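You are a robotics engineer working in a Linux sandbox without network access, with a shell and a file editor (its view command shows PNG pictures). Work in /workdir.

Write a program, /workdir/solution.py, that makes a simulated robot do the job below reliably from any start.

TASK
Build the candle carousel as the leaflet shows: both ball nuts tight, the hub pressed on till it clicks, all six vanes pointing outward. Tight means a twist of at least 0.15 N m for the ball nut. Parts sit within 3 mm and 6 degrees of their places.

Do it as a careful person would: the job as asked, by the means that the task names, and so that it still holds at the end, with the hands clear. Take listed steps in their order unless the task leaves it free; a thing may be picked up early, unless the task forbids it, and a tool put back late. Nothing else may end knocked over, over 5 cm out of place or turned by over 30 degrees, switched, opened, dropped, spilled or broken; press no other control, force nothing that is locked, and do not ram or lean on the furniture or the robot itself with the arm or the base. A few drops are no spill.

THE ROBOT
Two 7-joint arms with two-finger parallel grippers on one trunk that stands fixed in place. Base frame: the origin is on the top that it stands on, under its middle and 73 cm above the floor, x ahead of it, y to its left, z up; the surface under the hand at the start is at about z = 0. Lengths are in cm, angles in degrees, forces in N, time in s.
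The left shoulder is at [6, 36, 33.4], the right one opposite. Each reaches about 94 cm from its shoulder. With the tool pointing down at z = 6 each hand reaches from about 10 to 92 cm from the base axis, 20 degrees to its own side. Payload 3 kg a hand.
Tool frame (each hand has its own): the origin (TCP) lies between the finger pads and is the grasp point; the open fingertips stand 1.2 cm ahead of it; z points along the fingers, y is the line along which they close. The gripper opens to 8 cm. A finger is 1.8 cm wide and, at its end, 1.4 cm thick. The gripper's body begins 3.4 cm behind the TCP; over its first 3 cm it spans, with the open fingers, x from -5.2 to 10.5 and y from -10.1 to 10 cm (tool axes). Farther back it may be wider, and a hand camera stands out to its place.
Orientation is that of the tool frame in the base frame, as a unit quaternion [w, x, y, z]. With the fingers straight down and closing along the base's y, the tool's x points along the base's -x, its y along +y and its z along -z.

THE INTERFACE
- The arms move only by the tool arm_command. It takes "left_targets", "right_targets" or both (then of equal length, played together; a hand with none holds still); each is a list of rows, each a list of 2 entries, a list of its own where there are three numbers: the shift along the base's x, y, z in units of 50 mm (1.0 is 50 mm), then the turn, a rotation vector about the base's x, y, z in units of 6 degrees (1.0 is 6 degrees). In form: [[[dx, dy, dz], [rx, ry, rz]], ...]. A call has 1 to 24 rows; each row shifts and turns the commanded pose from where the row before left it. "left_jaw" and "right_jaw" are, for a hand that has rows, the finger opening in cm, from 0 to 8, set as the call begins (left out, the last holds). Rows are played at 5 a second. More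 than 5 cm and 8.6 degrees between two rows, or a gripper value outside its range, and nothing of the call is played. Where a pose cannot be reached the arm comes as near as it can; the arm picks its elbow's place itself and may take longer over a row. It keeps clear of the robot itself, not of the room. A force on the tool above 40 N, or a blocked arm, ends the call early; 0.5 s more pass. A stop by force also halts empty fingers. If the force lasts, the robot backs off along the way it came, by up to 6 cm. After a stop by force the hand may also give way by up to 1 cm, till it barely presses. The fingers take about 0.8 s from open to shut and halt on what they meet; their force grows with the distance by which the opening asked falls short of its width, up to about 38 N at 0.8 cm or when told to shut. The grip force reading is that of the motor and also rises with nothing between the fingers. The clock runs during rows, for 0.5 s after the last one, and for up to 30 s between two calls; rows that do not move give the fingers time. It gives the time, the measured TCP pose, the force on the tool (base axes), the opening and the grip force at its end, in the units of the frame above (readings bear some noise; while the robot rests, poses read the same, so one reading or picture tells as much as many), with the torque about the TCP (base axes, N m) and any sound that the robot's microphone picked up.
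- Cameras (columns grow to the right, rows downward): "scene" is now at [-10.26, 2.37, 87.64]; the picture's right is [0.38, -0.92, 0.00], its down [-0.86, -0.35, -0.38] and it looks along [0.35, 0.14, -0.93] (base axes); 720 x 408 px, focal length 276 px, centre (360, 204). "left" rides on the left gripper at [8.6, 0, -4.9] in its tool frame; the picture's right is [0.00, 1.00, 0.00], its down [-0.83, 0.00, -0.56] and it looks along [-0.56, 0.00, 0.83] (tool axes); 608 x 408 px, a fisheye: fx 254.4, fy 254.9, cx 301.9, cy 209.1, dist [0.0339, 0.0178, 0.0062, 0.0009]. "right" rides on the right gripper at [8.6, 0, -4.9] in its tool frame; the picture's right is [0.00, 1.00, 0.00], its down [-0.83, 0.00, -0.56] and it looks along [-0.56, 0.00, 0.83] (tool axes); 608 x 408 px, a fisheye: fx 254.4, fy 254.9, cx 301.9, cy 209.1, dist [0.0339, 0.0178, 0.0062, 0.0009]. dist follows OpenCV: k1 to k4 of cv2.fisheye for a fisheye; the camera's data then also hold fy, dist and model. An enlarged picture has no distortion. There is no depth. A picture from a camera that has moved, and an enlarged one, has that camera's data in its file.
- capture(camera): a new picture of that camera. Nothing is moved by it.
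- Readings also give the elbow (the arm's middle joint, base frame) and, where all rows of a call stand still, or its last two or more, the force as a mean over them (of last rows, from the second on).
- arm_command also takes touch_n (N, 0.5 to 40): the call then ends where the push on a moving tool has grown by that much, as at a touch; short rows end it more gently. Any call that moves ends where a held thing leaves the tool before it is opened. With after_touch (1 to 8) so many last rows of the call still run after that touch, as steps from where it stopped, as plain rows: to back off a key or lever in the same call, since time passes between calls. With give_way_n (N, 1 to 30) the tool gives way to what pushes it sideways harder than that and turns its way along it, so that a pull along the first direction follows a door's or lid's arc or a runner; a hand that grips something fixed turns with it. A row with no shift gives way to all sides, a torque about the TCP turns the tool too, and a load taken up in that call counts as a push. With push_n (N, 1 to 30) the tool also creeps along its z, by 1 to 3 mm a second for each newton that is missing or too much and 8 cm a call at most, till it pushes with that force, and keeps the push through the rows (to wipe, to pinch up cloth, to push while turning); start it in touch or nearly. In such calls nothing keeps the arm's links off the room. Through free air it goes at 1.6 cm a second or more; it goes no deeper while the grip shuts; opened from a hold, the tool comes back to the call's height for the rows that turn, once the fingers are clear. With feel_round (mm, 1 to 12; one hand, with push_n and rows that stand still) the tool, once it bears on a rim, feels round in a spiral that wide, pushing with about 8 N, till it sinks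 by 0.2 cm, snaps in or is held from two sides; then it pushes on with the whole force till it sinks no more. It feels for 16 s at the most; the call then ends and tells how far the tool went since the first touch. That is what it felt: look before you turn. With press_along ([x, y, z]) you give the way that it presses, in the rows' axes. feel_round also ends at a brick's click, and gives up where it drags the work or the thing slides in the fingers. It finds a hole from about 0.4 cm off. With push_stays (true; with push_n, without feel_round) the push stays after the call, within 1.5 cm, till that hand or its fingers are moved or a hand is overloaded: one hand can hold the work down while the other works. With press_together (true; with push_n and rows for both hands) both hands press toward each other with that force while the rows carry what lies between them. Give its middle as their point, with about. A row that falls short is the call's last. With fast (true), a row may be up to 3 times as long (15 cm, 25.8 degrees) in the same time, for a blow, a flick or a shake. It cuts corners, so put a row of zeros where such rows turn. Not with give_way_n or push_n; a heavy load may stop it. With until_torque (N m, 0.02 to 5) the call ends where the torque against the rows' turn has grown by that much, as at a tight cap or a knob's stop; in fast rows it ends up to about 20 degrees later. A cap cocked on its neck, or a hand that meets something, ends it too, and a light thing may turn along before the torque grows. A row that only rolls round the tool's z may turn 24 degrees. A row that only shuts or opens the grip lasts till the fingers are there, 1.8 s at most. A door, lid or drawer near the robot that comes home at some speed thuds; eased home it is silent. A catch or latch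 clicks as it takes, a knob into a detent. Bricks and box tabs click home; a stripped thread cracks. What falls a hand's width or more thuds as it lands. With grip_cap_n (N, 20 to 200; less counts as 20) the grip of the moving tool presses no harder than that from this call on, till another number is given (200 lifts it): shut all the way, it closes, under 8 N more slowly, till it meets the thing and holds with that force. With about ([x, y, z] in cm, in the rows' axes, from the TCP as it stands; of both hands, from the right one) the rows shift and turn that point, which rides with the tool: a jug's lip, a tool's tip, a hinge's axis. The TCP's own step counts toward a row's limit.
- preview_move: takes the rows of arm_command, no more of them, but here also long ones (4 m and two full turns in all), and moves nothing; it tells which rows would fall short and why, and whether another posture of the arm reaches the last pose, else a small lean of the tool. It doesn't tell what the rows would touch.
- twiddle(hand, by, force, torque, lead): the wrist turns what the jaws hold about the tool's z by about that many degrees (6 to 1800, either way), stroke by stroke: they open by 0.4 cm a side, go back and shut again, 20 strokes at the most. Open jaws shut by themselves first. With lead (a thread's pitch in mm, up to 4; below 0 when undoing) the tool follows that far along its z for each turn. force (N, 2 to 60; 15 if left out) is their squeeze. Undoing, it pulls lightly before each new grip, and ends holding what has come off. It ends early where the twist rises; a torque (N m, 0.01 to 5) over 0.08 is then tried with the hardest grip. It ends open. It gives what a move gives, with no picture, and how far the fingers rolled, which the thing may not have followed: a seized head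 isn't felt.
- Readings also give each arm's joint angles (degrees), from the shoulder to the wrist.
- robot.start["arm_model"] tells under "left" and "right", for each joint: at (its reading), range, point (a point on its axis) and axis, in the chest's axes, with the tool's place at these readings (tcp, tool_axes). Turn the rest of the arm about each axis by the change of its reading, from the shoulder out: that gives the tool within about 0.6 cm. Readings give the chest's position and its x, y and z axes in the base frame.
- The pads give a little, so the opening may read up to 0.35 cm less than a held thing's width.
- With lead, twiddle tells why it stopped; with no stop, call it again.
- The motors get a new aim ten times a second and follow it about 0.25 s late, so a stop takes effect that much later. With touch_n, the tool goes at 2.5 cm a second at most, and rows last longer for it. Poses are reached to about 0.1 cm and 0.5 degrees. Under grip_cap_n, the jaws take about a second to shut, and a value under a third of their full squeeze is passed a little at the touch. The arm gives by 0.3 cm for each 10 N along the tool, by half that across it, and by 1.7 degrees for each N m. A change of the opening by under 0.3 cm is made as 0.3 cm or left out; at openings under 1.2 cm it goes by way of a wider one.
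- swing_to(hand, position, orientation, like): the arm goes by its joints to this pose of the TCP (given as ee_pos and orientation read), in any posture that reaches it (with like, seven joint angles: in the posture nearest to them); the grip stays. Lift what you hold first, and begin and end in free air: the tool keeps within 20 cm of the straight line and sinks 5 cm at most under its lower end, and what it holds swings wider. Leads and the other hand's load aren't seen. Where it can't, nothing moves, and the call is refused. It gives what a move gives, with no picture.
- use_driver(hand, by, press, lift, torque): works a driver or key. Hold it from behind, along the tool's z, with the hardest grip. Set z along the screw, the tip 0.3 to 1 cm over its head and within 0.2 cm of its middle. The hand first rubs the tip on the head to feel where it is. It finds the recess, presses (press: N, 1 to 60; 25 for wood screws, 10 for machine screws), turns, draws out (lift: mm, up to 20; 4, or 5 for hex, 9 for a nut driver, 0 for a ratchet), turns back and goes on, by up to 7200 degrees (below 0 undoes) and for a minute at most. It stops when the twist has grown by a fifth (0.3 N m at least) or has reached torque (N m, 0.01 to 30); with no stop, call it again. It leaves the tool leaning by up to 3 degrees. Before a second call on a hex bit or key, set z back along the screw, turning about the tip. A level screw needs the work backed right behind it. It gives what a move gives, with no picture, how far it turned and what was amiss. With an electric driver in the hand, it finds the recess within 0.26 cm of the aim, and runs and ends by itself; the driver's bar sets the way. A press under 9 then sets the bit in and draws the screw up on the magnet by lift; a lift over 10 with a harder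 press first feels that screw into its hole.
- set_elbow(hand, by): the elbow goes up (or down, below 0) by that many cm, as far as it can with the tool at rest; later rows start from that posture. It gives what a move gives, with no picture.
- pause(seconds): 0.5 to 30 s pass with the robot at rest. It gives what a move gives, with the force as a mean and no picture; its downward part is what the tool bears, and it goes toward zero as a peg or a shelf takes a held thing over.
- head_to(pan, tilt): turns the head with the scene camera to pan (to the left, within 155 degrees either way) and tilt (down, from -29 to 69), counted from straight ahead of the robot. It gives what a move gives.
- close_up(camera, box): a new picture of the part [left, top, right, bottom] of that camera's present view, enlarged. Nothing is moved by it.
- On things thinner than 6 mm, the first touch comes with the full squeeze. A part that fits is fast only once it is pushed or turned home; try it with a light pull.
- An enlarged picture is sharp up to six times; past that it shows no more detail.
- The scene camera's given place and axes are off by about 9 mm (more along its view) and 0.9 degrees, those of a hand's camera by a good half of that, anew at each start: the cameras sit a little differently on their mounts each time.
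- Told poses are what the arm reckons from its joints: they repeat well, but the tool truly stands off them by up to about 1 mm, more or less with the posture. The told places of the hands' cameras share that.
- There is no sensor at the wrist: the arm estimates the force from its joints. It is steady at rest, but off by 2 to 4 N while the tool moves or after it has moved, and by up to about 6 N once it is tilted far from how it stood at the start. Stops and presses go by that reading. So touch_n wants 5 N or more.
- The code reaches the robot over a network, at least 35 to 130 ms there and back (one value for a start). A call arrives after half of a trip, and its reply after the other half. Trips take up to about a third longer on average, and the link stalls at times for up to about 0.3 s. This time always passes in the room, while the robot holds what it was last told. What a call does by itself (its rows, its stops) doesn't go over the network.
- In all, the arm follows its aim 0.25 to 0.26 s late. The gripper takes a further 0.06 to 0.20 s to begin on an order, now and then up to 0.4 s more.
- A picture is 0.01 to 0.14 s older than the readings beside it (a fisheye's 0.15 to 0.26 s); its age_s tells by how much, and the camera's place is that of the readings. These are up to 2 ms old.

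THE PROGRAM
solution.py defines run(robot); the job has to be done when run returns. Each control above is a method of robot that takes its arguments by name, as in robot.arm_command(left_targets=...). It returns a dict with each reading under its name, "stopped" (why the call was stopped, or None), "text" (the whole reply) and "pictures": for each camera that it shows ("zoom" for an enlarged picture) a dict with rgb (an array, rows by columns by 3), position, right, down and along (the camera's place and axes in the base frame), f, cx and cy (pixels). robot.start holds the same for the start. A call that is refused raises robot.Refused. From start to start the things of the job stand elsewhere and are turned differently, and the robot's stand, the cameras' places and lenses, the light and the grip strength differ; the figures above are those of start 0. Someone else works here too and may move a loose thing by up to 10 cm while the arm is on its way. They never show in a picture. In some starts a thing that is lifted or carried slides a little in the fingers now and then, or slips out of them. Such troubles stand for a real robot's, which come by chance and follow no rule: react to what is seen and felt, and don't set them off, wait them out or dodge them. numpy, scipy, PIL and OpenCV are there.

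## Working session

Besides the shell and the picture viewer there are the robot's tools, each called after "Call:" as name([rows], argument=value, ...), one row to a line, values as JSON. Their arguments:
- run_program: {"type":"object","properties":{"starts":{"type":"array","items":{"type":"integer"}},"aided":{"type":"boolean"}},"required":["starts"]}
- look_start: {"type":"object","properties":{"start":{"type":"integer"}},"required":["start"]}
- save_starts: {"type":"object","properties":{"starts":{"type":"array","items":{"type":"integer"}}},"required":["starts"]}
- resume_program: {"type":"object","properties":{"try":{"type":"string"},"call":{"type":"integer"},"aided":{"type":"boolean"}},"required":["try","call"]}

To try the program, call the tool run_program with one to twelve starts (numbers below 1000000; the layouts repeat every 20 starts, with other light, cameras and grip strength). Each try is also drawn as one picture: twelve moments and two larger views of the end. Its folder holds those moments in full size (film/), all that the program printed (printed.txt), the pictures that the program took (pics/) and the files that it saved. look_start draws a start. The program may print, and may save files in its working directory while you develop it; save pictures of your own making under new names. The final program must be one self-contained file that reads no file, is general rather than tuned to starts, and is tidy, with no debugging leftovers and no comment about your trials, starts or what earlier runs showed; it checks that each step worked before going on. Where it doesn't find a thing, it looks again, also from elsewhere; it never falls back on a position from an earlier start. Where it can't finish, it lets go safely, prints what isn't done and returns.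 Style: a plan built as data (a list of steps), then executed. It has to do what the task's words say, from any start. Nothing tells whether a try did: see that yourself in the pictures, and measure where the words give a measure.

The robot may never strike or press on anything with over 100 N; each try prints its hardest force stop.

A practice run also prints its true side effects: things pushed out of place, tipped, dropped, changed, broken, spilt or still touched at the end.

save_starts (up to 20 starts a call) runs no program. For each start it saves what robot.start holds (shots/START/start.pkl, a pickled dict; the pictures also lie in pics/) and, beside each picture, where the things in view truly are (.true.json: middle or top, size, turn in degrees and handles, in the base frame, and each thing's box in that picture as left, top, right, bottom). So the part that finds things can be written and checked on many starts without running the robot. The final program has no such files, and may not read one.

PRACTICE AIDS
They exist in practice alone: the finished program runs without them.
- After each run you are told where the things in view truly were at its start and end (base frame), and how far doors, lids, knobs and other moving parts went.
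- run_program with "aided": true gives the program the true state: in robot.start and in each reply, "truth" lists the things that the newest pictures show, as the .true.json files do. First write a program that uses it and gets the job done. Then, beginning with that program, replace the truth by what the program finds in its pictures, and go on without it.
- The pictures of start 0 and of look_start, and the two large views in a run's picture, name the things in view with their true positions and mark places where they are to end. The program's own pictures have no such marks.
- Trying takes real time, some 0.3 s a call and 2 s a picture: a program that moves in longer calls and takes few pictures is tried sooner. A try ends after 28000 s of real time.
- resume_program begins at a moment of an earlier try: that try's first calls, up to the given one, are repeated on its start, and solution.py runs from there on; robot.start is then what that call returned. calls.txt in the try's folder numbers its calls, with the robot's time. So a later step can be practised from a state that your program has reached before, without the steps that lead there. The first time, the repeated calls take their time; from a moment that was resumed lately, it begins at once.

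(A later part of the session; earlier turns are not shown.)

Call:
run_program(starts=[0,1,2])

```text
start 0: the program ran to its end; ended at 21 s after 18 calls; force stops 0; side effects: none; picture: runs/010_start0/film.png
truly, at the start (base frame, cm): carousel foot middle [33.6, 14.2, 7.4], turned -93.0 degrees; tall tealight middle [16.7, 0.8, 1.0], turned -102.0 degrees; tall tealight middle [25.9, -2.5, 1.0], turned -90.0 degrees; tall tealight middle [10.5, -2.3, 1.0], turned -79.0 degrees; tall tealight middle [10.3, -18.3, 1.0], turned -78.0 degrees; turntable with spindle middle [42.5, -3.0, 9.3], turned -90.0 degrees; turned tree middle [39.0, -12.7, 3.5], turned -90.0 degrees; turned pillar middle [33.5, 0.3, 5.3], turned -96.0 degrees; turned tree middle [39.0, -18.3, 3.5], turned -90.0 degrees; turned pillar middle [35.1, -6.2, 5.3], turned -86.0 degrees; cross beam middle [42.3, 43.7, 0.5], turned -83.0 degrees; wooden vane middle [24.5, 49.9, 1.9], turned -90.0 degrees; wooden vane middle [29.7, 49.9, 1.9], turned -90.0 degrees; wooden vane middle [34.9, 49.9, 1.9], turned -90.0 degrees; wooden vane middle [24.5, 35.9, 1.9], turned -90.0 degrees; wooden vane middle [29.7, 35.9, 1.9], turned -90.0 degrees
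truly, at the end (base frame, cm): carousel foot middle [33.6, 14.2, 7.4], turned -93.0 degrees; tall tealight middle [16.7, 0.8, 1.0], turned -102.0 degrees; tall tealight middle [25.9, -2.5, 1.0], turned -90.0 degrees; tall tealight middle [10.5, -2.3, 1.0], turned -79.0 degrees; tall tealight middle [10.3, -18.3, 1.0], turned -78.0 degrees; turntable with spindle middle [42.5, -3.0, 9.3], turned -90.0 degrees; turned tree middle [39.0, -12.7, 3.5], turned -90.0 degrees; turned pillar middle [33.5, 0.3, 5.3], turned -96.0 degrees; turned tree middle [39.0, -18.3, 3.5], turned -90.0 degrees; turned pillar middle [35.1, -6.2, 5.3], turned -86.0 degrees; cross beam middle [42.3, 43.7, 0.5], turned -83.0 degrees; wooden vane middle [24.5, 49.9, 1.9], turned -90.0 degrees; wooden vane middle [29.7, 49.9, 1.9], turned -90.0 degrees; wooden vane middle [34.9, 49.9, 1.9], turned -90.0 degrees; wooden vane middle [24.5, 35.9, 1.9], turned -90.0 degrees; wooden vane middle [29.7, 35.9, 1.9], turned -90.0 degrees

start 1: the program ran to its end; ended at 19 s after 18 calls; force stops 0; side effects: none; picture: runs/010_start1/film.png
truly, at the start (base frame, cm): carousel foot middle [33.8, 7.9, 7.4], turned -90.0 degrees; tall tealight middle [23.4, -10.8, 1.0], turned -93.0 degrees; tall tealight middle [32.9, -6.7, 1.0], turned -74.0 degrees; tall tealight middle [12.3, -15.3, 1.0], turned -89.0 degrees; tall tealight middle [22.5, -18.0, 1.0], turned -129.0 degrees; turntable with spindle middle [42.5, -13.0, 9.3], turned -90.0 degrees; turned tree middle [39.0, -22.7, 3.5], turned -90.0 degrees; turned pillar middle [20.3, -4.5, 5.3], turned -81.0 degrees; turned tree middle [39.0, -28.3, 3.5], turned -90.0 degrees; turned pillar middle [32.5, -14.0, 5.3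], turned -58.0 degrees; cross beam middle [43.4, 36.3, 1.1], turned -70.0 degrees; wooden vane middle [24.5, 39.9, 1.9], turned -90.0 degrees; wooden vane middle [29.7, 39.9, 1.9], turned -90.0 degrees; wooden vane middle [34.9, 39.9, 1.9], turned -90.0 degrees; wooden vane middle [24.5, 25.9, 1.9], turned -90.0 degrees; wooden vane middle [29.7, 25.9, 1.9], turned -90.0 degrees
truly, at the end (base frame, cm): carousel foot middle [33.8, 7.9, 7.4], turned -90.0 degrees; tall tealight middle [23.4, -10.8, 1.0], turned -93.0 degrees; tall tealight middle [32.9, -6.7, 1.0], turned -74.0 degrees; tall tealight middle [12.3, -15.3, 1.0], turned -89.0 degrees; tall tealight middle [22.5, -18.0, 1.0], turned -129.0 degrees; turntable with spindle middle [42.5, -13.0, 9.3], turned -90.0 degrees; turned tree middle [39.0, -22.7, 3.5], turned -90.0 degrees; turned pillar middle [20.3, -4.5, 5.3], turned -81.0 degrees; turned tree middle [39.0, -28.3, 3.5], turned -90.0 degrees; turned pillar middle [32.5, -14.0, 5.3], turned -58.0 degrees; cross beam middle [43.4, 36.3, 1.1], turned -70.0 degrees; wooden vane middle [24.5, 39.9, 1.9], turned -90.0 degrees; wooden vane middle [29.7, 39.9, 1.9], turned -90.0 degrees; wooden vane middle [34.9, 39.9, 1.9], turned -90.0 degrees; wooden vane middle [24.5, 25.9, 1.9], turned -90.0 degrees; wooden vane middle [29.7, 25.9, 1.9], turned -90.0 degrees

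start 2: the program ran to its end; ended at 21 s after 18 calls; force stops 0; side effects: none; picture: runs/010_start2/film.png
truly, at the start (base frame, cm): carousel foot middle [28.0, 7.2, 7.4], turned -88.0 degrees; tall tealight middle [24.2, -9.2, 1.0], turned -64.0 degrees; tall tealight middle [24.5, -16.8, 1.0], turned -68.0 degrees; tall tealight middle [10.7, -18.7, 1.0], turned -78.0 degrees; tall tealight middle [17.7, -22.9, 1.0], turned -121.0 degrees; turntable with spindle middle [42.5, -13.0, 9.3], turned -90.0 degrees; turned tree middle [39.0, -22.7, 3.5], turned -90.0 degrees; turned pillar middle [44.6, -4.8, 5.3], turned -117.0 degrees; turned tree middle [39.0, -28.3, 3.5], turned -90.0 degrees; turned pillar middle [32.2, -12.6, 5.3], turned -125.0 degrees; cross beam middle [46.6, 22.9, 1.3], turned -78.0 degrees; wooden vane middle [24.5, 39.9, 1.9], turned -90.0 degrees; wooden vane middle [29.7, 39.9, 1.9], turned -90.0 degrees; wooden vane middle [34.9, 39.9, 1.9], turned -90.0 degrees; wooden vane middle [24.5, 25.9, 1.9], turned -90.0 degrees; wooden vane middle [29.7, 25.9, 1.9], turned -90.0 degrees
truly, at the end (base frame, cm): carousel foot middle [28.0, 7.2, 7.4], turned -88.0 degrees; tall tealight middle [24.2, -9.2, 1.0], turned -64.0 degrees; tall tealight middle [24.5, -16.8, 1.0], turned -68.0 degrees; tall tealight middle [10.7, -18.7, 1.0], turned -78.0 degrees; tall tealight middle [17.7, -22.9, 1.0], turned -121.0 degrees; turntable with spindle middle [42.5, -13.0, 9.3], turned -90.0 degrees; turned tree middle [39.0, -22.7, 3.5], turned -90.0 degrees; turned pillar middle [44.6, -4.8, 5.3], turned -117.0 degrees; turned tree middle [39.0, -28.3, 3.5], turned -90.0 degrees; turned pillar middle [32.2, -12.6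, 5.3], turned -125.0 degrees; cross beam middle [46.6, 22.9, 1.3], turned -78.0 degrees; wooden vane middle [24.5, 39.9, 1.9], turned -90.0 degrees; wooden vane middle [29.7, 39.9, 1.9], turned -90.0 degrees; wooden vane middle [34.9, 39.9, 1.9], turned -90.0 degrees; wooden vane middle [24.5, 25.9, 1.9], turned -90.0 degrees; wooden vane middle [29.7, 25.9, 1.9], turned -90.0 degrees
```

```bash
cd /workdir; ls runs | tail -3; cat runs/*/log.txt | tail -4
```

```text
010_start0
010_start1
010_start2
[ 28.2 -25.4  -2.  135.5   5.8  83.2  25.3] 8.2
[ 49.7  -6.1   4.7 120.1  -5.6  74.  -33.9] 11.7
[  4.  -32.8  -0.8 141.    0.5  86.5   3.6] 17.9
[ 42.9 -23.5   1.  137.6  -7.   72.8 -43.7] 21.1
```

```bash
cd /workdir; ls; ls src dev tools runs; wc -l src/*.py; cat tools/b.sh; cat dev/hooks.py
```

```text
__pycache__
dev
log.txt
pics
runs
shots
solution.py
src
start0
tools
dev:
ba.py
ba1.py
ba2.py
ba3.py
ba4.py
e1.py
e2.py
e3.py
e4.py
e5.py
e6.py
e7.py
hooks.py
k1.py
k2.py
lib0.py
log.txt

runs:
002_start1
003_start1
004_start1
005_start1
006_start1
007_start1
008_start0
009_start0
010_start0
010_start1
010_start2

src:
00_head.py
10_kit.py
20_vision.py
30_kin.py
40_arm.py
50_cell.py

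tools:
b.sh
mont.py
sheet.py
v.py
   95 src/00_head.py
  233 src/10_kit.py
  201 src/20_vision.py
   55 src/30_kin.py
  296 src/40_arm.py
   38 src/50_cell.py
  918 total
#!/bin/bash
cd /workdir; cat src/*.py dev/hooks.py "$@" > solution.py; python3 -m py_compile solution.py; date

# ======== development hooks
import pickle, time, traceback
np.set_printoptions(precision=2,suppress=True,linewidth=170)
LOGF=open('log.txt','w'); SHOTS=[]
def say(*a): print(*[round(float(x),2) if isinstance(x,float) else x for x in a],file=LOGF,flush=True)
def keep(view,tag,**kw):
    d=dict(view.__dict__); d['blurred']={}; d['rgb']=cv2.imencode('.png',view.rgb)[1]
    with open('shots.pkl','ab') as f: pickle.dump(dict(tag=tag,view=d,**kw),f)
STD=('left_','right_','t:','chest','head pan','left joints','right joints')
def st(a,tag=''):
    r=a.cell.reading; h=a.side
    say(tag,'t',r['t'],a.tool[:3,3],'F',a.force,'T',r[h+'_wrist_torque'],'gap',a.gap,r[h+'_grip_force'],[l[:150] for l in r['text'].split('\n') if not l.startswith(STD)])
```

```bash
cd /workdir; cat src/00_head.py src/10_kit.py src/20_vision.py
```

```text
"""Builds the candle carousel of the leaflet with two arms and their hand cameras.

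Lengths are in cm, angles in degrees, forces in N. Poses are 4 x 4 matrices in the base frame.
The kit is described once as solids; these give the edges that are fitted to the pictures and
the points that the hands keep clear of. PLAN, at the end, lists the leaflet's steps.
"""
import itertools
from dataclasses import dataclass, field

import cv2
import numpy as np
from scipy.sparse.csgraph import dijkstra
from scipy.spatial import cKDTree
from scipy.spatial.transform import Rotation


class Failed(Exception):
    """A step, or one attempt at it, did not work."""


# ---------------------------------------------------------------------------- geometry

X, Y, Z = np.eye(3)


def unit(v):
    return v / (np.linalg.norm(v, axis=-1, keepdims=True) + 1e-12)


def norm(v):
    return np.linalg.norm(v, axis=-1)


def turn(vector):
    return Rotation.from_rotvec(np.asarray(vector, float), degrees=True).as_matrix()


def turn_vector(matrix):
    return Rotation.from_matrix(matrix).as_rotvec(degrees=True)


def pose(position=(0, 0, 0), axes=None):
    result = np.eye(4)
    result[:3, 3] = position
    if axes is not None:
        result[:3, :3] = axes
    return result


def upright(position, yaw=0.0):
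    return pose(position, turn(Z * yaw))


def shifted(frame, shift):
    return pose(frame[:3, 3] + shift, frame[:3, :3])


def inverse(frame):
    return pose(-frame[:3, :3].T @ frame[:3, 3], frame[:3, :3].T)


def place(frame, points):
    """Points given in a frame, in the axes that the frame is given in."""
    return np.asarray(points, float) @ frame[:3, :3].T + frame[:3, 3]


def yaw_of(frame):
    return np.degrees(np.arctan2(frame[1, 0], frame[0, 0]))


def angle_between(a, b):
    return np.degrees(np.arccos(np.clip(np.sum(unit(a) * unit(b), -1), -1, 1)))


def lean_of(frame):
    return angle_between(frame[:3, 2], Z)


def wrap(angle, period=360.0):
    return (angle + period / 2) % period - period / 2


def heading(yaw):
    return np.stack([np.cos(np.radians(yaw)), np.sin(np.radians(yaw)), np.zeros_like(yaw, float)], -1)


def tool_axes(yaw, tilt=0.0):
    """Fingers down, the camera looking toward yaw; a positive tilt swings the fingers that way too."""
    return turn(Z * yaw) @ turn(-Y * tilt) @ np.diag([-1.0, 1.0, -1.0])


def between(a, b, share):
    swing = turn(turn_vector(b[:3, :3] @ a[:3, :3].T) * share)
    return pose(a[:3, 3] + (b[:3, 3] - a[:3, 3]) * share, swing @ a[:3, :3])


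# ---------------------------------------------------------------------------- solids

def spaced(a, b, spacing):
    """Points along the line from a to b."""
    a, b = np.asarray(a, float), np.asarray(b, float)
    count = max(1, int(np.ceil(norm(b - a) / spacing)))
    return a + (np.arange(count)[:, None] + 0.5) / count * (b - a)


def edge_rows(points, tangents, one_face, other_face, sharp):
    """Edge points, one to a row, each with its direction, its two faces' normals and its sharpness."""
    columns = np.broadcast_arrays(points, tangents, one_face, other_face)
    flag = np.full(columns[0].shape[:-1] + (1,), float(sharp))
    return np.concatenate([*columns, flag], -1).reshape(-1, 13)


def around(radius, spacing):
    count = int(np.clip(2 * np.pi * radius / spacing, 16, 160))
    return heading(np.arange(count) * 360.0 / count)


class Turned:
    """A solid turned about an upright axis; the profile lists (radius, height) from the bottom up."""

    def __init__(self, profile, at=(0, 0)):
        self.profile = np.array([(0, profile[0][1]), *profile, (0, profile[-1][1])], float)
        self.frame = pose((*at, 0))
        radius = self.profile[:, 0].max()
        self.bounds = np.array([(-radius, -radius, profile[0][1]), (radius, radius, profile[-1][1])])

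    def holds(self, points):
        radii, heights = self.profile[1:-1].T
        radius = np.interp(points[..., 2], heights + 1e-6 * np.arange(len(heights)), radii, left=0, right=0)
        return norm(points[..., :2]) < radius

    def surface(self, spacing):
        rings = np.vstack([self.profile] + [spaced(a, b, spacing) for a, b in zip(self.profile, self.profile[1:])
                                            if norm(b - a) > spacing])
        counts = np.maximum(1, np.ceil(2 * np.pi * rings[:, 0] / spacing).astype(int) + 2 * (rings[:, 0] > 0))
        return np.vstack([heading(np.arange(n) * 360.0 / n) * r + z * Z for (r, z), n in zip(rings, counts)])

    def edges(self, spacing):
        along = unit(np.diff(self.profile, axis=0))
        rows = []

        def normal(k, outward):
            return outward * along[k, 1] - Z * along[k, 0]

        for k, (radius, height) in enumerate(self.profile[1:-1]):
            out = around(radius, spacing)
            if along[k, 0] * along[k + 1, 1] > along[k, 1] * along[k + 1, 0]:
                rows.append(edge_rows(out * radius + Z * height, np.cross(Z, out), normal(k, out),
                                      normal(k + 1, out), along[k] @ along[k + 1] < 0.3))
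        yaws = np.arange(0, 360, 6.0)
        for k in np.flatnonzero(along[:, 1] > 0.1):
            line = spaced(self.profile[k], self.profile[k + 1], spacing)[:, None]
            out = heading(yaws)
            rows.append(edge_rows(out * line[..., :1] + Z * line[..., 1:], out * along[k, 0] + Z * along[k, 1],
                                  normal(k, heading(yaws - 3)), normal(k, heading(yaws + 3)), False))
        return np.vstack(rows)


class Prism:
    """A convex outline, given anticlockwise, drawn out between two heights of its own frame."""

    def __init__(self, outline, low, high, frame=np.eye(4)):
        self.corners = np.array([(x, y, 0) for x, y in outline], float)
        self.sides = np.roll(self.corners, -1, 0) - self.corners
        self.normals = unit(np.cross(self.sides, Z))
        self.low, self.high, self.frame = low, high, frame
        self.bounds = np.array([self.corners.min(0) + Z * low, self.corners.max(0) + Z * high])

    def holds(self, points):
        within = (points @ self.normals.T < np.sum(self.corners * self.normals, 1)).all(-1)
        return within & (points[..., 2] > self.low) & (points[..., 2] < self.high)

    def surface(self, spacing):
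        rim = np.vstack([self.corners] + [spaced(a, a + s, spacing) for a, s in zip(self.corners, self.sides)])
        steps = [np.linspace(a, b, int((b - a) / spacing) + 2) for a, b in self.bounds.T]
        grid = np.array(list(itertools.product(steps[0], steps[1], [(self.low + self.high) / 2])))
        face = grid[self.holds(grid)] * (X + Y)
        return np.vstack([rim + Z * z for z in steps[2]] + [face + Z * self.high])

    def edges(self, spacing):
        rows = []
        for corner, side, normal, before in zip(self.corners, self.sides, self.normals, np.roll(self.normals, 1, 0)):
            line = spaced(corner, corner + side, spacing)
            rows.append(edge_rows(line + Z * self.high, unit(side), normal, Z, True))
            rows.append(edge_rows(line + Z * self.low, unit(side), normal, -Z, True))
            rows.append(edge_rows(spaced(corner + Z * self.low, corner + Z * self.high, spacing), Z,
                                  before, normal, before @ normal < 0.3))
        return np.vstack(rows)


def block(xs, ys, zs, frame=np.eye(4)):
    return Prism([(xs[0], ys[0]), (xs[1], ys[0]), (xs[1], ys[1]), (xs[0], ys[1])], *zs, frame)


def bore(x, y, z, radius):
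    """The mouth of a round hole in a top face."""
    return Turned([(radius, z - 1), (radius, z)], (x, y))


def edges_in_part(solid, spacing):
    rows = solid.edges(spacing)
    rows[:, :12] = (rows[:, :12].reshape(-1, 3) @ solid.frame[:3, :3].T).reshape(-1, 12)
    rows[:, :3] += solid.frame[:3, 3]
    return rows


class Shape:
    """Some solids with holes in their top faces."""

    def __init__(self, solids, holes=(), grain=0.15, spacing=0.5):
        self.solids, self.holes = solids, holes
        self.cloud = np.vstack([place(s.frame, s.surface(spacing)) for s in solids])
        rows = [edges_in_part(s, grain) for s in solids]
        for hole in holes:
            mouth = edges_in_part(hole, grain * 0.6)
            mouth = mouth[mouth[:, 11] > 0.99]
            mouth[:, 6:9] = Z
            rows.append(mouth)
        self.edges = np.vstack(rows)

    def holds(self, points):
        return np.any([s.holds(place(inverse(s.frame), points)) for s in self.solids], 0)

    def hollow(self, points):
        return np.any([s.holds(place(inverse(s.frame), points)) for s in self.holes] + [points[..., 0] > np.inf], 0)

    def boxes(self, frame):
        """Each solid's bounding box as (its middle's pose, half its size)."""
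        return [(frame @ s.frame @ pose(s.bounds.mean(0)), np.diff(s.bounds, axis=0)[0] / 2) for s in self.solids]


def hand_shape(gap):
    """The gripper in its tool frame, as (fingers, all behind them)."""
    fingers = []
    for side in (1, -1):
        def across(a, b):
            return sorted((side * (gap / 2 + a), side * (gap / 2 + b)))
        fingers += [Prism([(-0.6, -0.9), (0.9, -0.9), (1.2, -0.55), (1.2, 0.55), (0.9, 0.9), (-0.6, 0.9)],
                          *across(0, 1.4), pose(axes=np.column_stack([Z, X, Y]))),
                    block((-1, 1), across(0.9, 2.1), (-1.9, -0.6)),
                    block((-1.05, 1.05), across(1.1, 2.7), (-3.3, -1.9))]
    return fingers, HAND_BODY


HAND_BODY = [
    block((-2.1, 2.1), (-10.2, 10.2), (-7, -3.35)),
    block((-2.7, 2.7), (-10.2, 10.2), (-12, -7)),
    block((-5.2, -2), (-1.6, 1.6), (-8.5, -4.4)),
    block((-1.2, 1.2), (-1.3, 1.3), (-2.9, 0.0), pose((8.1, 0, -5.2), turn(Y * -34))),
    block((0, 6.5), (-0.6, 0.6), (-0.6, 0.6), pose((2.3, 0, -9.4), turn(Y * -22))),
    block((-4.2, 4.2), (-4.2, 4.2), (-17, -10.4)),
    block((0, 9), (-2.6, 2.6), (-15, -10.3), upright((0, 0, 0), -135)),
]


# ---------------------------------------------------------------------------- the kit

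@dataclass(eq=False)
class Kind:
    """A sort of part. Its frame has z up when built in, with the origin at its lowest point."""
    name: str
    count: int
    colour: str
    shape: Shape
    repeat: float
    stances: list
    top: float = field(init=False)

    def __post_init__(self):
        self.top = self.shape.cloud[:, 2].max()


@dataclass(eq=False)
class Stance:
    """A way of resting: the part's pose over the table, and the height of the face to look for."""
    frame: np.ndarray
    face: float
    repeat: float


def standing(height, face, repeat=0):
    return Stance(pose(Z * height), face, repeat)


FOOT_TOP, ROD_OFFSET, ROD_TOP = 2.0, 7.8, 14.7
CUPS = [(x, y) for x in (-4.35, 4.35) for y in (-6.21, 6.21)]
DISC_TOP, TREE_OFFSET, TREE_PEG = 3.15, 2.87, 1.0
HUB_TOP, SLOT_OFFSET, VANE_TAB = 1.8, 1.62, 1.5
ROD = [(0.3, FOOT_TOP), (0.3, ROD_TOP - 0.18), (0.2, ROD_TOP)]
BLADE = [(2.5, -0.8), (7.7, -1.75), (8.25, -1.65), (8.55, -1.15), (8.55, 1.15), (8.25, 1.65), (7.7, 1.75), (2.5, 0.8)]

FOOT = Kind("foot", 1, "brown", Shape(
    [Turned([(10.3, 0), (10.3, FOOT_TOP)]), Turned(ROD, (-ROD_OFFSET, 0)), Turned(ROD, (ROD_OFFSET, 0))],
    [bore(0, 0, FOOT_TOP, 0.31)] + [bore(x, y, FOOT_TOP, 1.96) for x, y in CUPS], grain=0.35, spacing=0.6),
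    180, [standing(0, FOOT_TOP)])
TEALIGHT = Kind("tealight", 4, "white", Shape([Turned([(1.9, 0), (1.9, 1.9)])]), 0, [standing(0, 1.9)])
TURNTABLE = Kind("turntable", 1, "white", Shape(
    [Turned([(4.52, DISC_TOP - 1.2), (4.52, DISC_TOP)]),
     Turned([(0.75, DISC_TOP), (0.75, 10.4), (0.42, 10.9), (0.3, 10.9), (0.3, 17.8), (0.17, 18.0)]),
     Turned([(0.15, 0), (0.28, 0.2), (0.28, DISC_TOP - 1.2)])],
    [bore(x, 0, DISC_TOP, 0.52) for x in (-TREE_OFFSET, TREE_OFFSET)], grain=0.25),
    180, [standing(0.3, 0.3 + DISC_TOP)])
TREE = Kind("tree", 2, "green", Shape(
    [Turned([(0.48, 0), (0.48, TREE_PEG), (1.25, TREE_PEG), (1.25, 2.1), (0.88, 3.0), (1.1, 3.0), (0.58, 4.5),
             (0.8, 4.5), (0.1, 6.15)])]),
    0, [standing(0.4, 3.4)])
PILLAR = Kind("pillar", 2, "pale", Shape(
    [Turned([(1.29, 0), (1.29, 0.8), (1.0, 1.2), (1.2, 1.8), (1.0, 2.4), (1.1, 3.5), (1.1, 7.0), (1.0, 8.1),
             (1.2, 8.7), (1.0, 9.3), (1.29, 9.7), (1.29, 10.5)])], [bore(0, 0, 10.5, 0.47)]),
    0, [standing(0, 10.5)])
BEAM = Kind("beam", 1, "brown", Shape(
    [block((-9.25, 9.25), (-1.4, 1.4), (0, 1))], [bore(x, 0, 1, 0.37) for x in (-ROD_OFFSET, 0, ROD_OFFSET)],
    grain=0.25),
    180, [standing(0.4, 1.4, 180)])
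NUT = Kind("ball nut", 2, "red", Shape(
    [Turned([(1.0, 0), (1.0, 0.3), (1.2, 0.55), (1.2, 1.55), (1.0, 1.95), (0.5, 2.2)])], grain=0.12),
    0, [standing(0, 1.6)])
HUB = Kind("hub", 1, "red", Shape(
    [Turned([(2.6, 0), (2.6, HUB_TOP)]), Turned([(0.7, HUB_TOP), (0.72, 3.55), (0.3, 4.2)])],
    [block((SLOT_OFFSET - 0.62, SLOT_OFFSET + 0.62), (-0.26, 0.26), (HUB_TOP - 1, HUB_TOP), upright((0, 0, 0), yaw))
     for yaw in range(0, 360, 60)]),
    60, [standing(0, HUB_TOP)])
VANE = Kind("vane", 6, "pale", Shape(
    [block((-0.8, 3.9), (-0.4, 0.4), (VANE_TAB, VANE_TAB + 1.2)),
     Prism(BLADE, -0.1, 0.1, pose(Z * (VANE_TAB + 0.6), turn(X * 30))),
     block((-0.58, 0.58), (-0.23, 0.23), (0, VANE_TAB))], spacing=0.35),
    360, [standing(0.4, 3.1, 360)])


# ---------------------------------------------------------------------------- pictures

class View:
    """A picture with its camera. The camera's pose is the told one, put right by its mounting error."""

    def __init__(self, picture, mounting=np.eye(4), blinds=()):
        axes = np.column_stack([picture["right"], picture["down"], picture["along"]])
        self.told = pose(picture["position"], Rotation.from_matrix(axes).as_matrix())
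        self.camera = self.told @ mounting
        self.focal = np.array([picture["f"], picture.get("fy", picture["f"])])
        self.dist = picture.get("dist")
        self.centre = np.array([picture["cx"], picture["cy"]]) - 0.5
        self.rgb = picture["rgb"]
        self.size = np.array(self.rgb.shape[1::-1])
        self.blinds = blinds
        self.blurred = {}

    @property
    def eye(self):
        return self.camera[:3, 3]

    def project(self, points):
        local = (points - self.eye) @ self.camera[:3, :3]
        if self.dist is None:
            return local[..., :2] / np.maximum(local[..., 2:], 1e-3) * self.focal + self.centre
        off_axis = norm(local[..., :2]) + 1e-9
        angle = np.arctan2(off_axis, local[..., 2])
        bent = angle * np.polyval([*self.dist[::-1], 1], angle ** 2)
        return local[..., :2] * (bent / off_axis)[..., None] * self.focal + self.centre

    def shows(self, points, border=3):
        """Which points lie in the picture and are not behind the hand."""
        pixels = self.project(points)
        seen = ((pixels > border) & (pixels < self.size - 1 - border)).all(-1)
        if self.dist is not None:
            seen &= norm(pixels - self.centre) < 0.46 * self.size[0]
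        for middle, half in self.blinds:
            start = place(inverse(middle), self.eye)
            way = place(inverse(middle), points) - start + 1e-9
            near, far = (-half - 0.1 - start) / way, (half + 0.1 - start) / way
            enter, leave = np.minimum(near, far).max(-1), np.maximum(near, far).min(-1)
            seen &= ~((enter < leave) & (enter < 1) & (leave > 0))
        return seen

    def pixels_per_cm(self, point):
        toward = unit(point - self.eye)
        sideways = unit(np.cross(toward, self.camera[:3, 1]))
        return norm(self.project(point + 0.1 * sideways) - self.project(point)) * 10

    def sample(self, image, pixels):
        flat = pixels.reshape(-1, 2).astype(np.float32)
        padded = np.zeros((-(-len(flat) // 1000) * 1000, 2), np.float32)
        padded[:len(flat)] = flat
        values = cv2.remap(image, padded.reshape(-1, 1000, 2), None, cv2.INTER_LINEAR,
                           borderMode=cv2.BORDER_REPLICATE)
        return values.reshape(-1, *image.shape[2:])[:len(flat)].reshape(*pixels.shape[:-1], *image.shape[2:])

    def tones(self, blur):
        """Brightness and two colour differences, weighted so that colour edges stand out from shadows."""
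        if blur not in self.blurred:
            mix = np.array([[0.33, 0.34, 0.33], [1.2, -1.2, 0], [0.6, 0.6, -1.2]], np.float32)
            self.blurred[blur] = cv2.GaussianBlur(self.rgb.astype(np.float32) @ mix.T, (0, 0), blur)
        return self.blurred[blur]


def outline(view, shape, frame, others=()):
    """The edges of a shape that show in the view, as points and directions in the shape's frame."""
    rows = shape.edges
    toward = place(inverse(frame), view.eye) - rows[:, :3]
    one, other = (np.sum(rows[:, k:k + 3] * toward, 1) > 0 for k in (6, 9))
    chosen = (one != other) | (one & (rows[:, 12] > 0))
    points, tangents, toward = rows[chosen, :3], rows[chosen, 3:6], toward[chosen]
    world = place(frame, points)
    rays = points[:, None] + unit(toward)[:, None] * np.r_[0.2:3:0.2, 3:14:0.5][:, None]
    hidden = shape.holds(rays).any(1) | (world[:, 2] < -0.5) | ~view.shows(world)
    for thing in others:
        hidden |= thing.kind.shape.holds(place(inverse(thing.frame) @ frame, rays)).any(1)
    return points[~hidden], tangents[~hidden]


def edge_normals(view, points, tangents):
    pixels = view.project(points)
    along = unit(view.project(points + 0.01 * tangents) - pixels)
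    return pixels, along, along[..., ::-1] * (1, -1)


def contrast(step, level):
    """How clearly a step between two tones is an edge, from 0 to 1."""
    strength = norm(step) / (1.5 + 0.03 * level)
    return strength ** 2 / (strength ** 2 + 1.5)


def nearest_edges(view, points, tangents, reach):
    """Where the picture has an edge across each point, within reach pixels; its normal and weight."""
    pixels, along, normals = edge_normals(view, points, tangents)
    steps = np.arange(-reach - 1, reach + 1.01, 0.5)
    strip = pixels[:, None] + steps[:, None] * normals[:, None]
    tones = np.mean([view.sample(view.tones(0.8), strip + k * along[:, None]) for k in (-1.5, 0, 1.5)], 0)
    change, steps = tones[:, 2:] - tones[:, :-2], steps[1:-1]
    slope = norm(change)
    peaks = (slope[:, 1:-1] >= slope[:, 2:]) & (slope[:, 1:-1] >= slope[:, :-2])
    merit = peaks * slope[:, 1:-1] * np.exp(-(steps[1:-1] / reach) ** 2)
    rows, best = np.arange(len(points)), merit.argmax(1) + 1
    before, at, after = (slope[rows, best + k] for k in (-1, 0, 1))
    offset = steps[best] + np.clip(0.25 * (before - after) / np.minimum(before - 2 * at + after, -1e-6), -0.5, 0.5)
    weights = contrast(change[rows, best], tones[rows, best + 1, 0]) * (merit.max(1) > 0)
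    return pixels + offset[:, None] * normals, normals, weights


def edge_score(view, points, tangents, blur):
    """How well the picture's edges follow each of many sets of points, from 0 to 1."""
    pixels, along, normals = edge_normals(view, points, tangents)
    tones = view.tones(blur)
    a, b, c, d = (view.sample(tones, pixels + blur * way) for way in (normals, -normals, along, -along))
    across, lengthwise = norm(a - b) ** 2, norm(c - d) ** 2
    return (contrast((a - b) / 2, a[..., 0]) * np.maximum(across - lengthwise, 0) / (across + lengthwise + 1e-6)).mean(-1)


@dataclass
class Freedom:
    """How a pose may differ from the one expected: shifts and turns about a pivot, with their likely sizes."""
    pivot: np.ndarray
    spread: np.ndarray
    search: np.ndarray

    def apply(self, change, frame):
        return self.pivot @ pose(change[:3], turn(change[3:])) @ inverse(self.pivot) @ frame


@dataclass
class Sighting:
    frame: np.ndarray
    match: float


def coarse_search(view, shape, frame, freedom, others):
    """The change of pose, out of a grid within the freedom's search range, that best meets the edges."""
    points, tangents = outline(view, shape, frame, others)
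    if len(points) < 12:
        return np.zeros(6)
    every = -(-len(points) // 140)
    local = inverse(freedom.pivot) @ frame
    points, tangents = place(local, points[::every]), tangents[::every] @ local[:3, :3].T
    scale = view.pixels_per_cm(place(freedom.pivot, points.mean(0)))
    lever = np.r_[1, 1, 1, [np.radians(norm(np.cross(axis, points)).mean()) for axis in (X, Y, Z)]]
    spans = freedom.search * lever * scale
    step = 1.5
    while np.prod(2 * np.ceil(spans / step) + 1) > 2500:
        step *= 1.15
    centres = [np.zeros(6)]
    while True:
        ticks = [np.arange(-n, n + 1) * step / scale / arm for n, arm in zip(np.ceil(spans / step), lever)]
        changes = np.vstack([centre + np.array(list(itertools.product(*ticks))) for centre in centres])
        axes = freedom.pivot[:3, :3] @ turn(changes[:, 3:])
        moved = points @ axes.transpose(0, 2, 1) + place(freedom.pivot, changes[:, :3])[:, None]
        scores = edge_score(view, moved, tangents @ axes.transpose(0, 2, 1), round(max(1.0, 0.6 * step) * 2) / 2)
        scores -= 0.02 * np.sum((changes / np.maximum(freedom.search, 1e-6)) ** 2, 1)
        if step <= 1.5:
            return changes[scores.argmax()]
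        centres = changes[np.argsort(-scores)[:6]]
        spans, step = np.minimum(spans, step / 2), step / 2


def fit(views, shape, frame, freedom, others=()):
    """The pose near the expected one in which the shape's edges meet those of the pictures."""
    change = coarse_search(views[0], shape, frame, freedom, others)
    match = 0.0
    for reach in (5, 4, 3, 2.5, 2):
        now, found = freedom.apply(change, frame), []
        for view in views:
            points, tangents = outline(view, shape, now, others)
            if len(points) >= 12:
                found.append((view, points, *nearest_edges(view, place(now, points), tangents @ now[:3, :3].T, reach)))
        if not found:
            return Sighting(frame, 0.0)

        def misses(trial):
            moved = freedom.apply(trial, frame)
            return np.concatenate([np.sum((view.project(place(moved, points)) - pixels) * normals, 1)
                                   for view, points, pixels, normals, _ in found])

        weights = np.concatenate([item[-1] for item in found])
        change = settle(misses, change, weights, freedom.spread, reach / 4)
        match = np.mean(weights * (abs(misses(change)) < 1.2))
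    return Sighting(freedom.apply(change, frame), match)


def settle(misses, values, weights, spread, tolerance):
    """Robust least squares for values that are expected near zero; those with no spread stay zero."""
    values, free = values.copy(), np.flatnonzero(spread)
    miss = misses(values)
    slopes = np.column_stack([(misses(values + 1e-3 * np.eye(len(values))[k]) - miss) / 1e-3 for k in free])
    step = np.zeros(len(free))
    for _ in range(6):
        trust = weights / (1 + ((miss + slopes @ step) / tolerance) ** 2) * 25 / len(miss) / 0.4 ** 2
        stiffness = slopes.T @ (slopes * trust[:, None]) + np.diag(spread[free] ** -2.0)
        step = -np.linalg.solve(stiffness, slopes.T @ (trust * miss) + values[free] / spread[free] ** 2)
    values[free] += step
    return values
```

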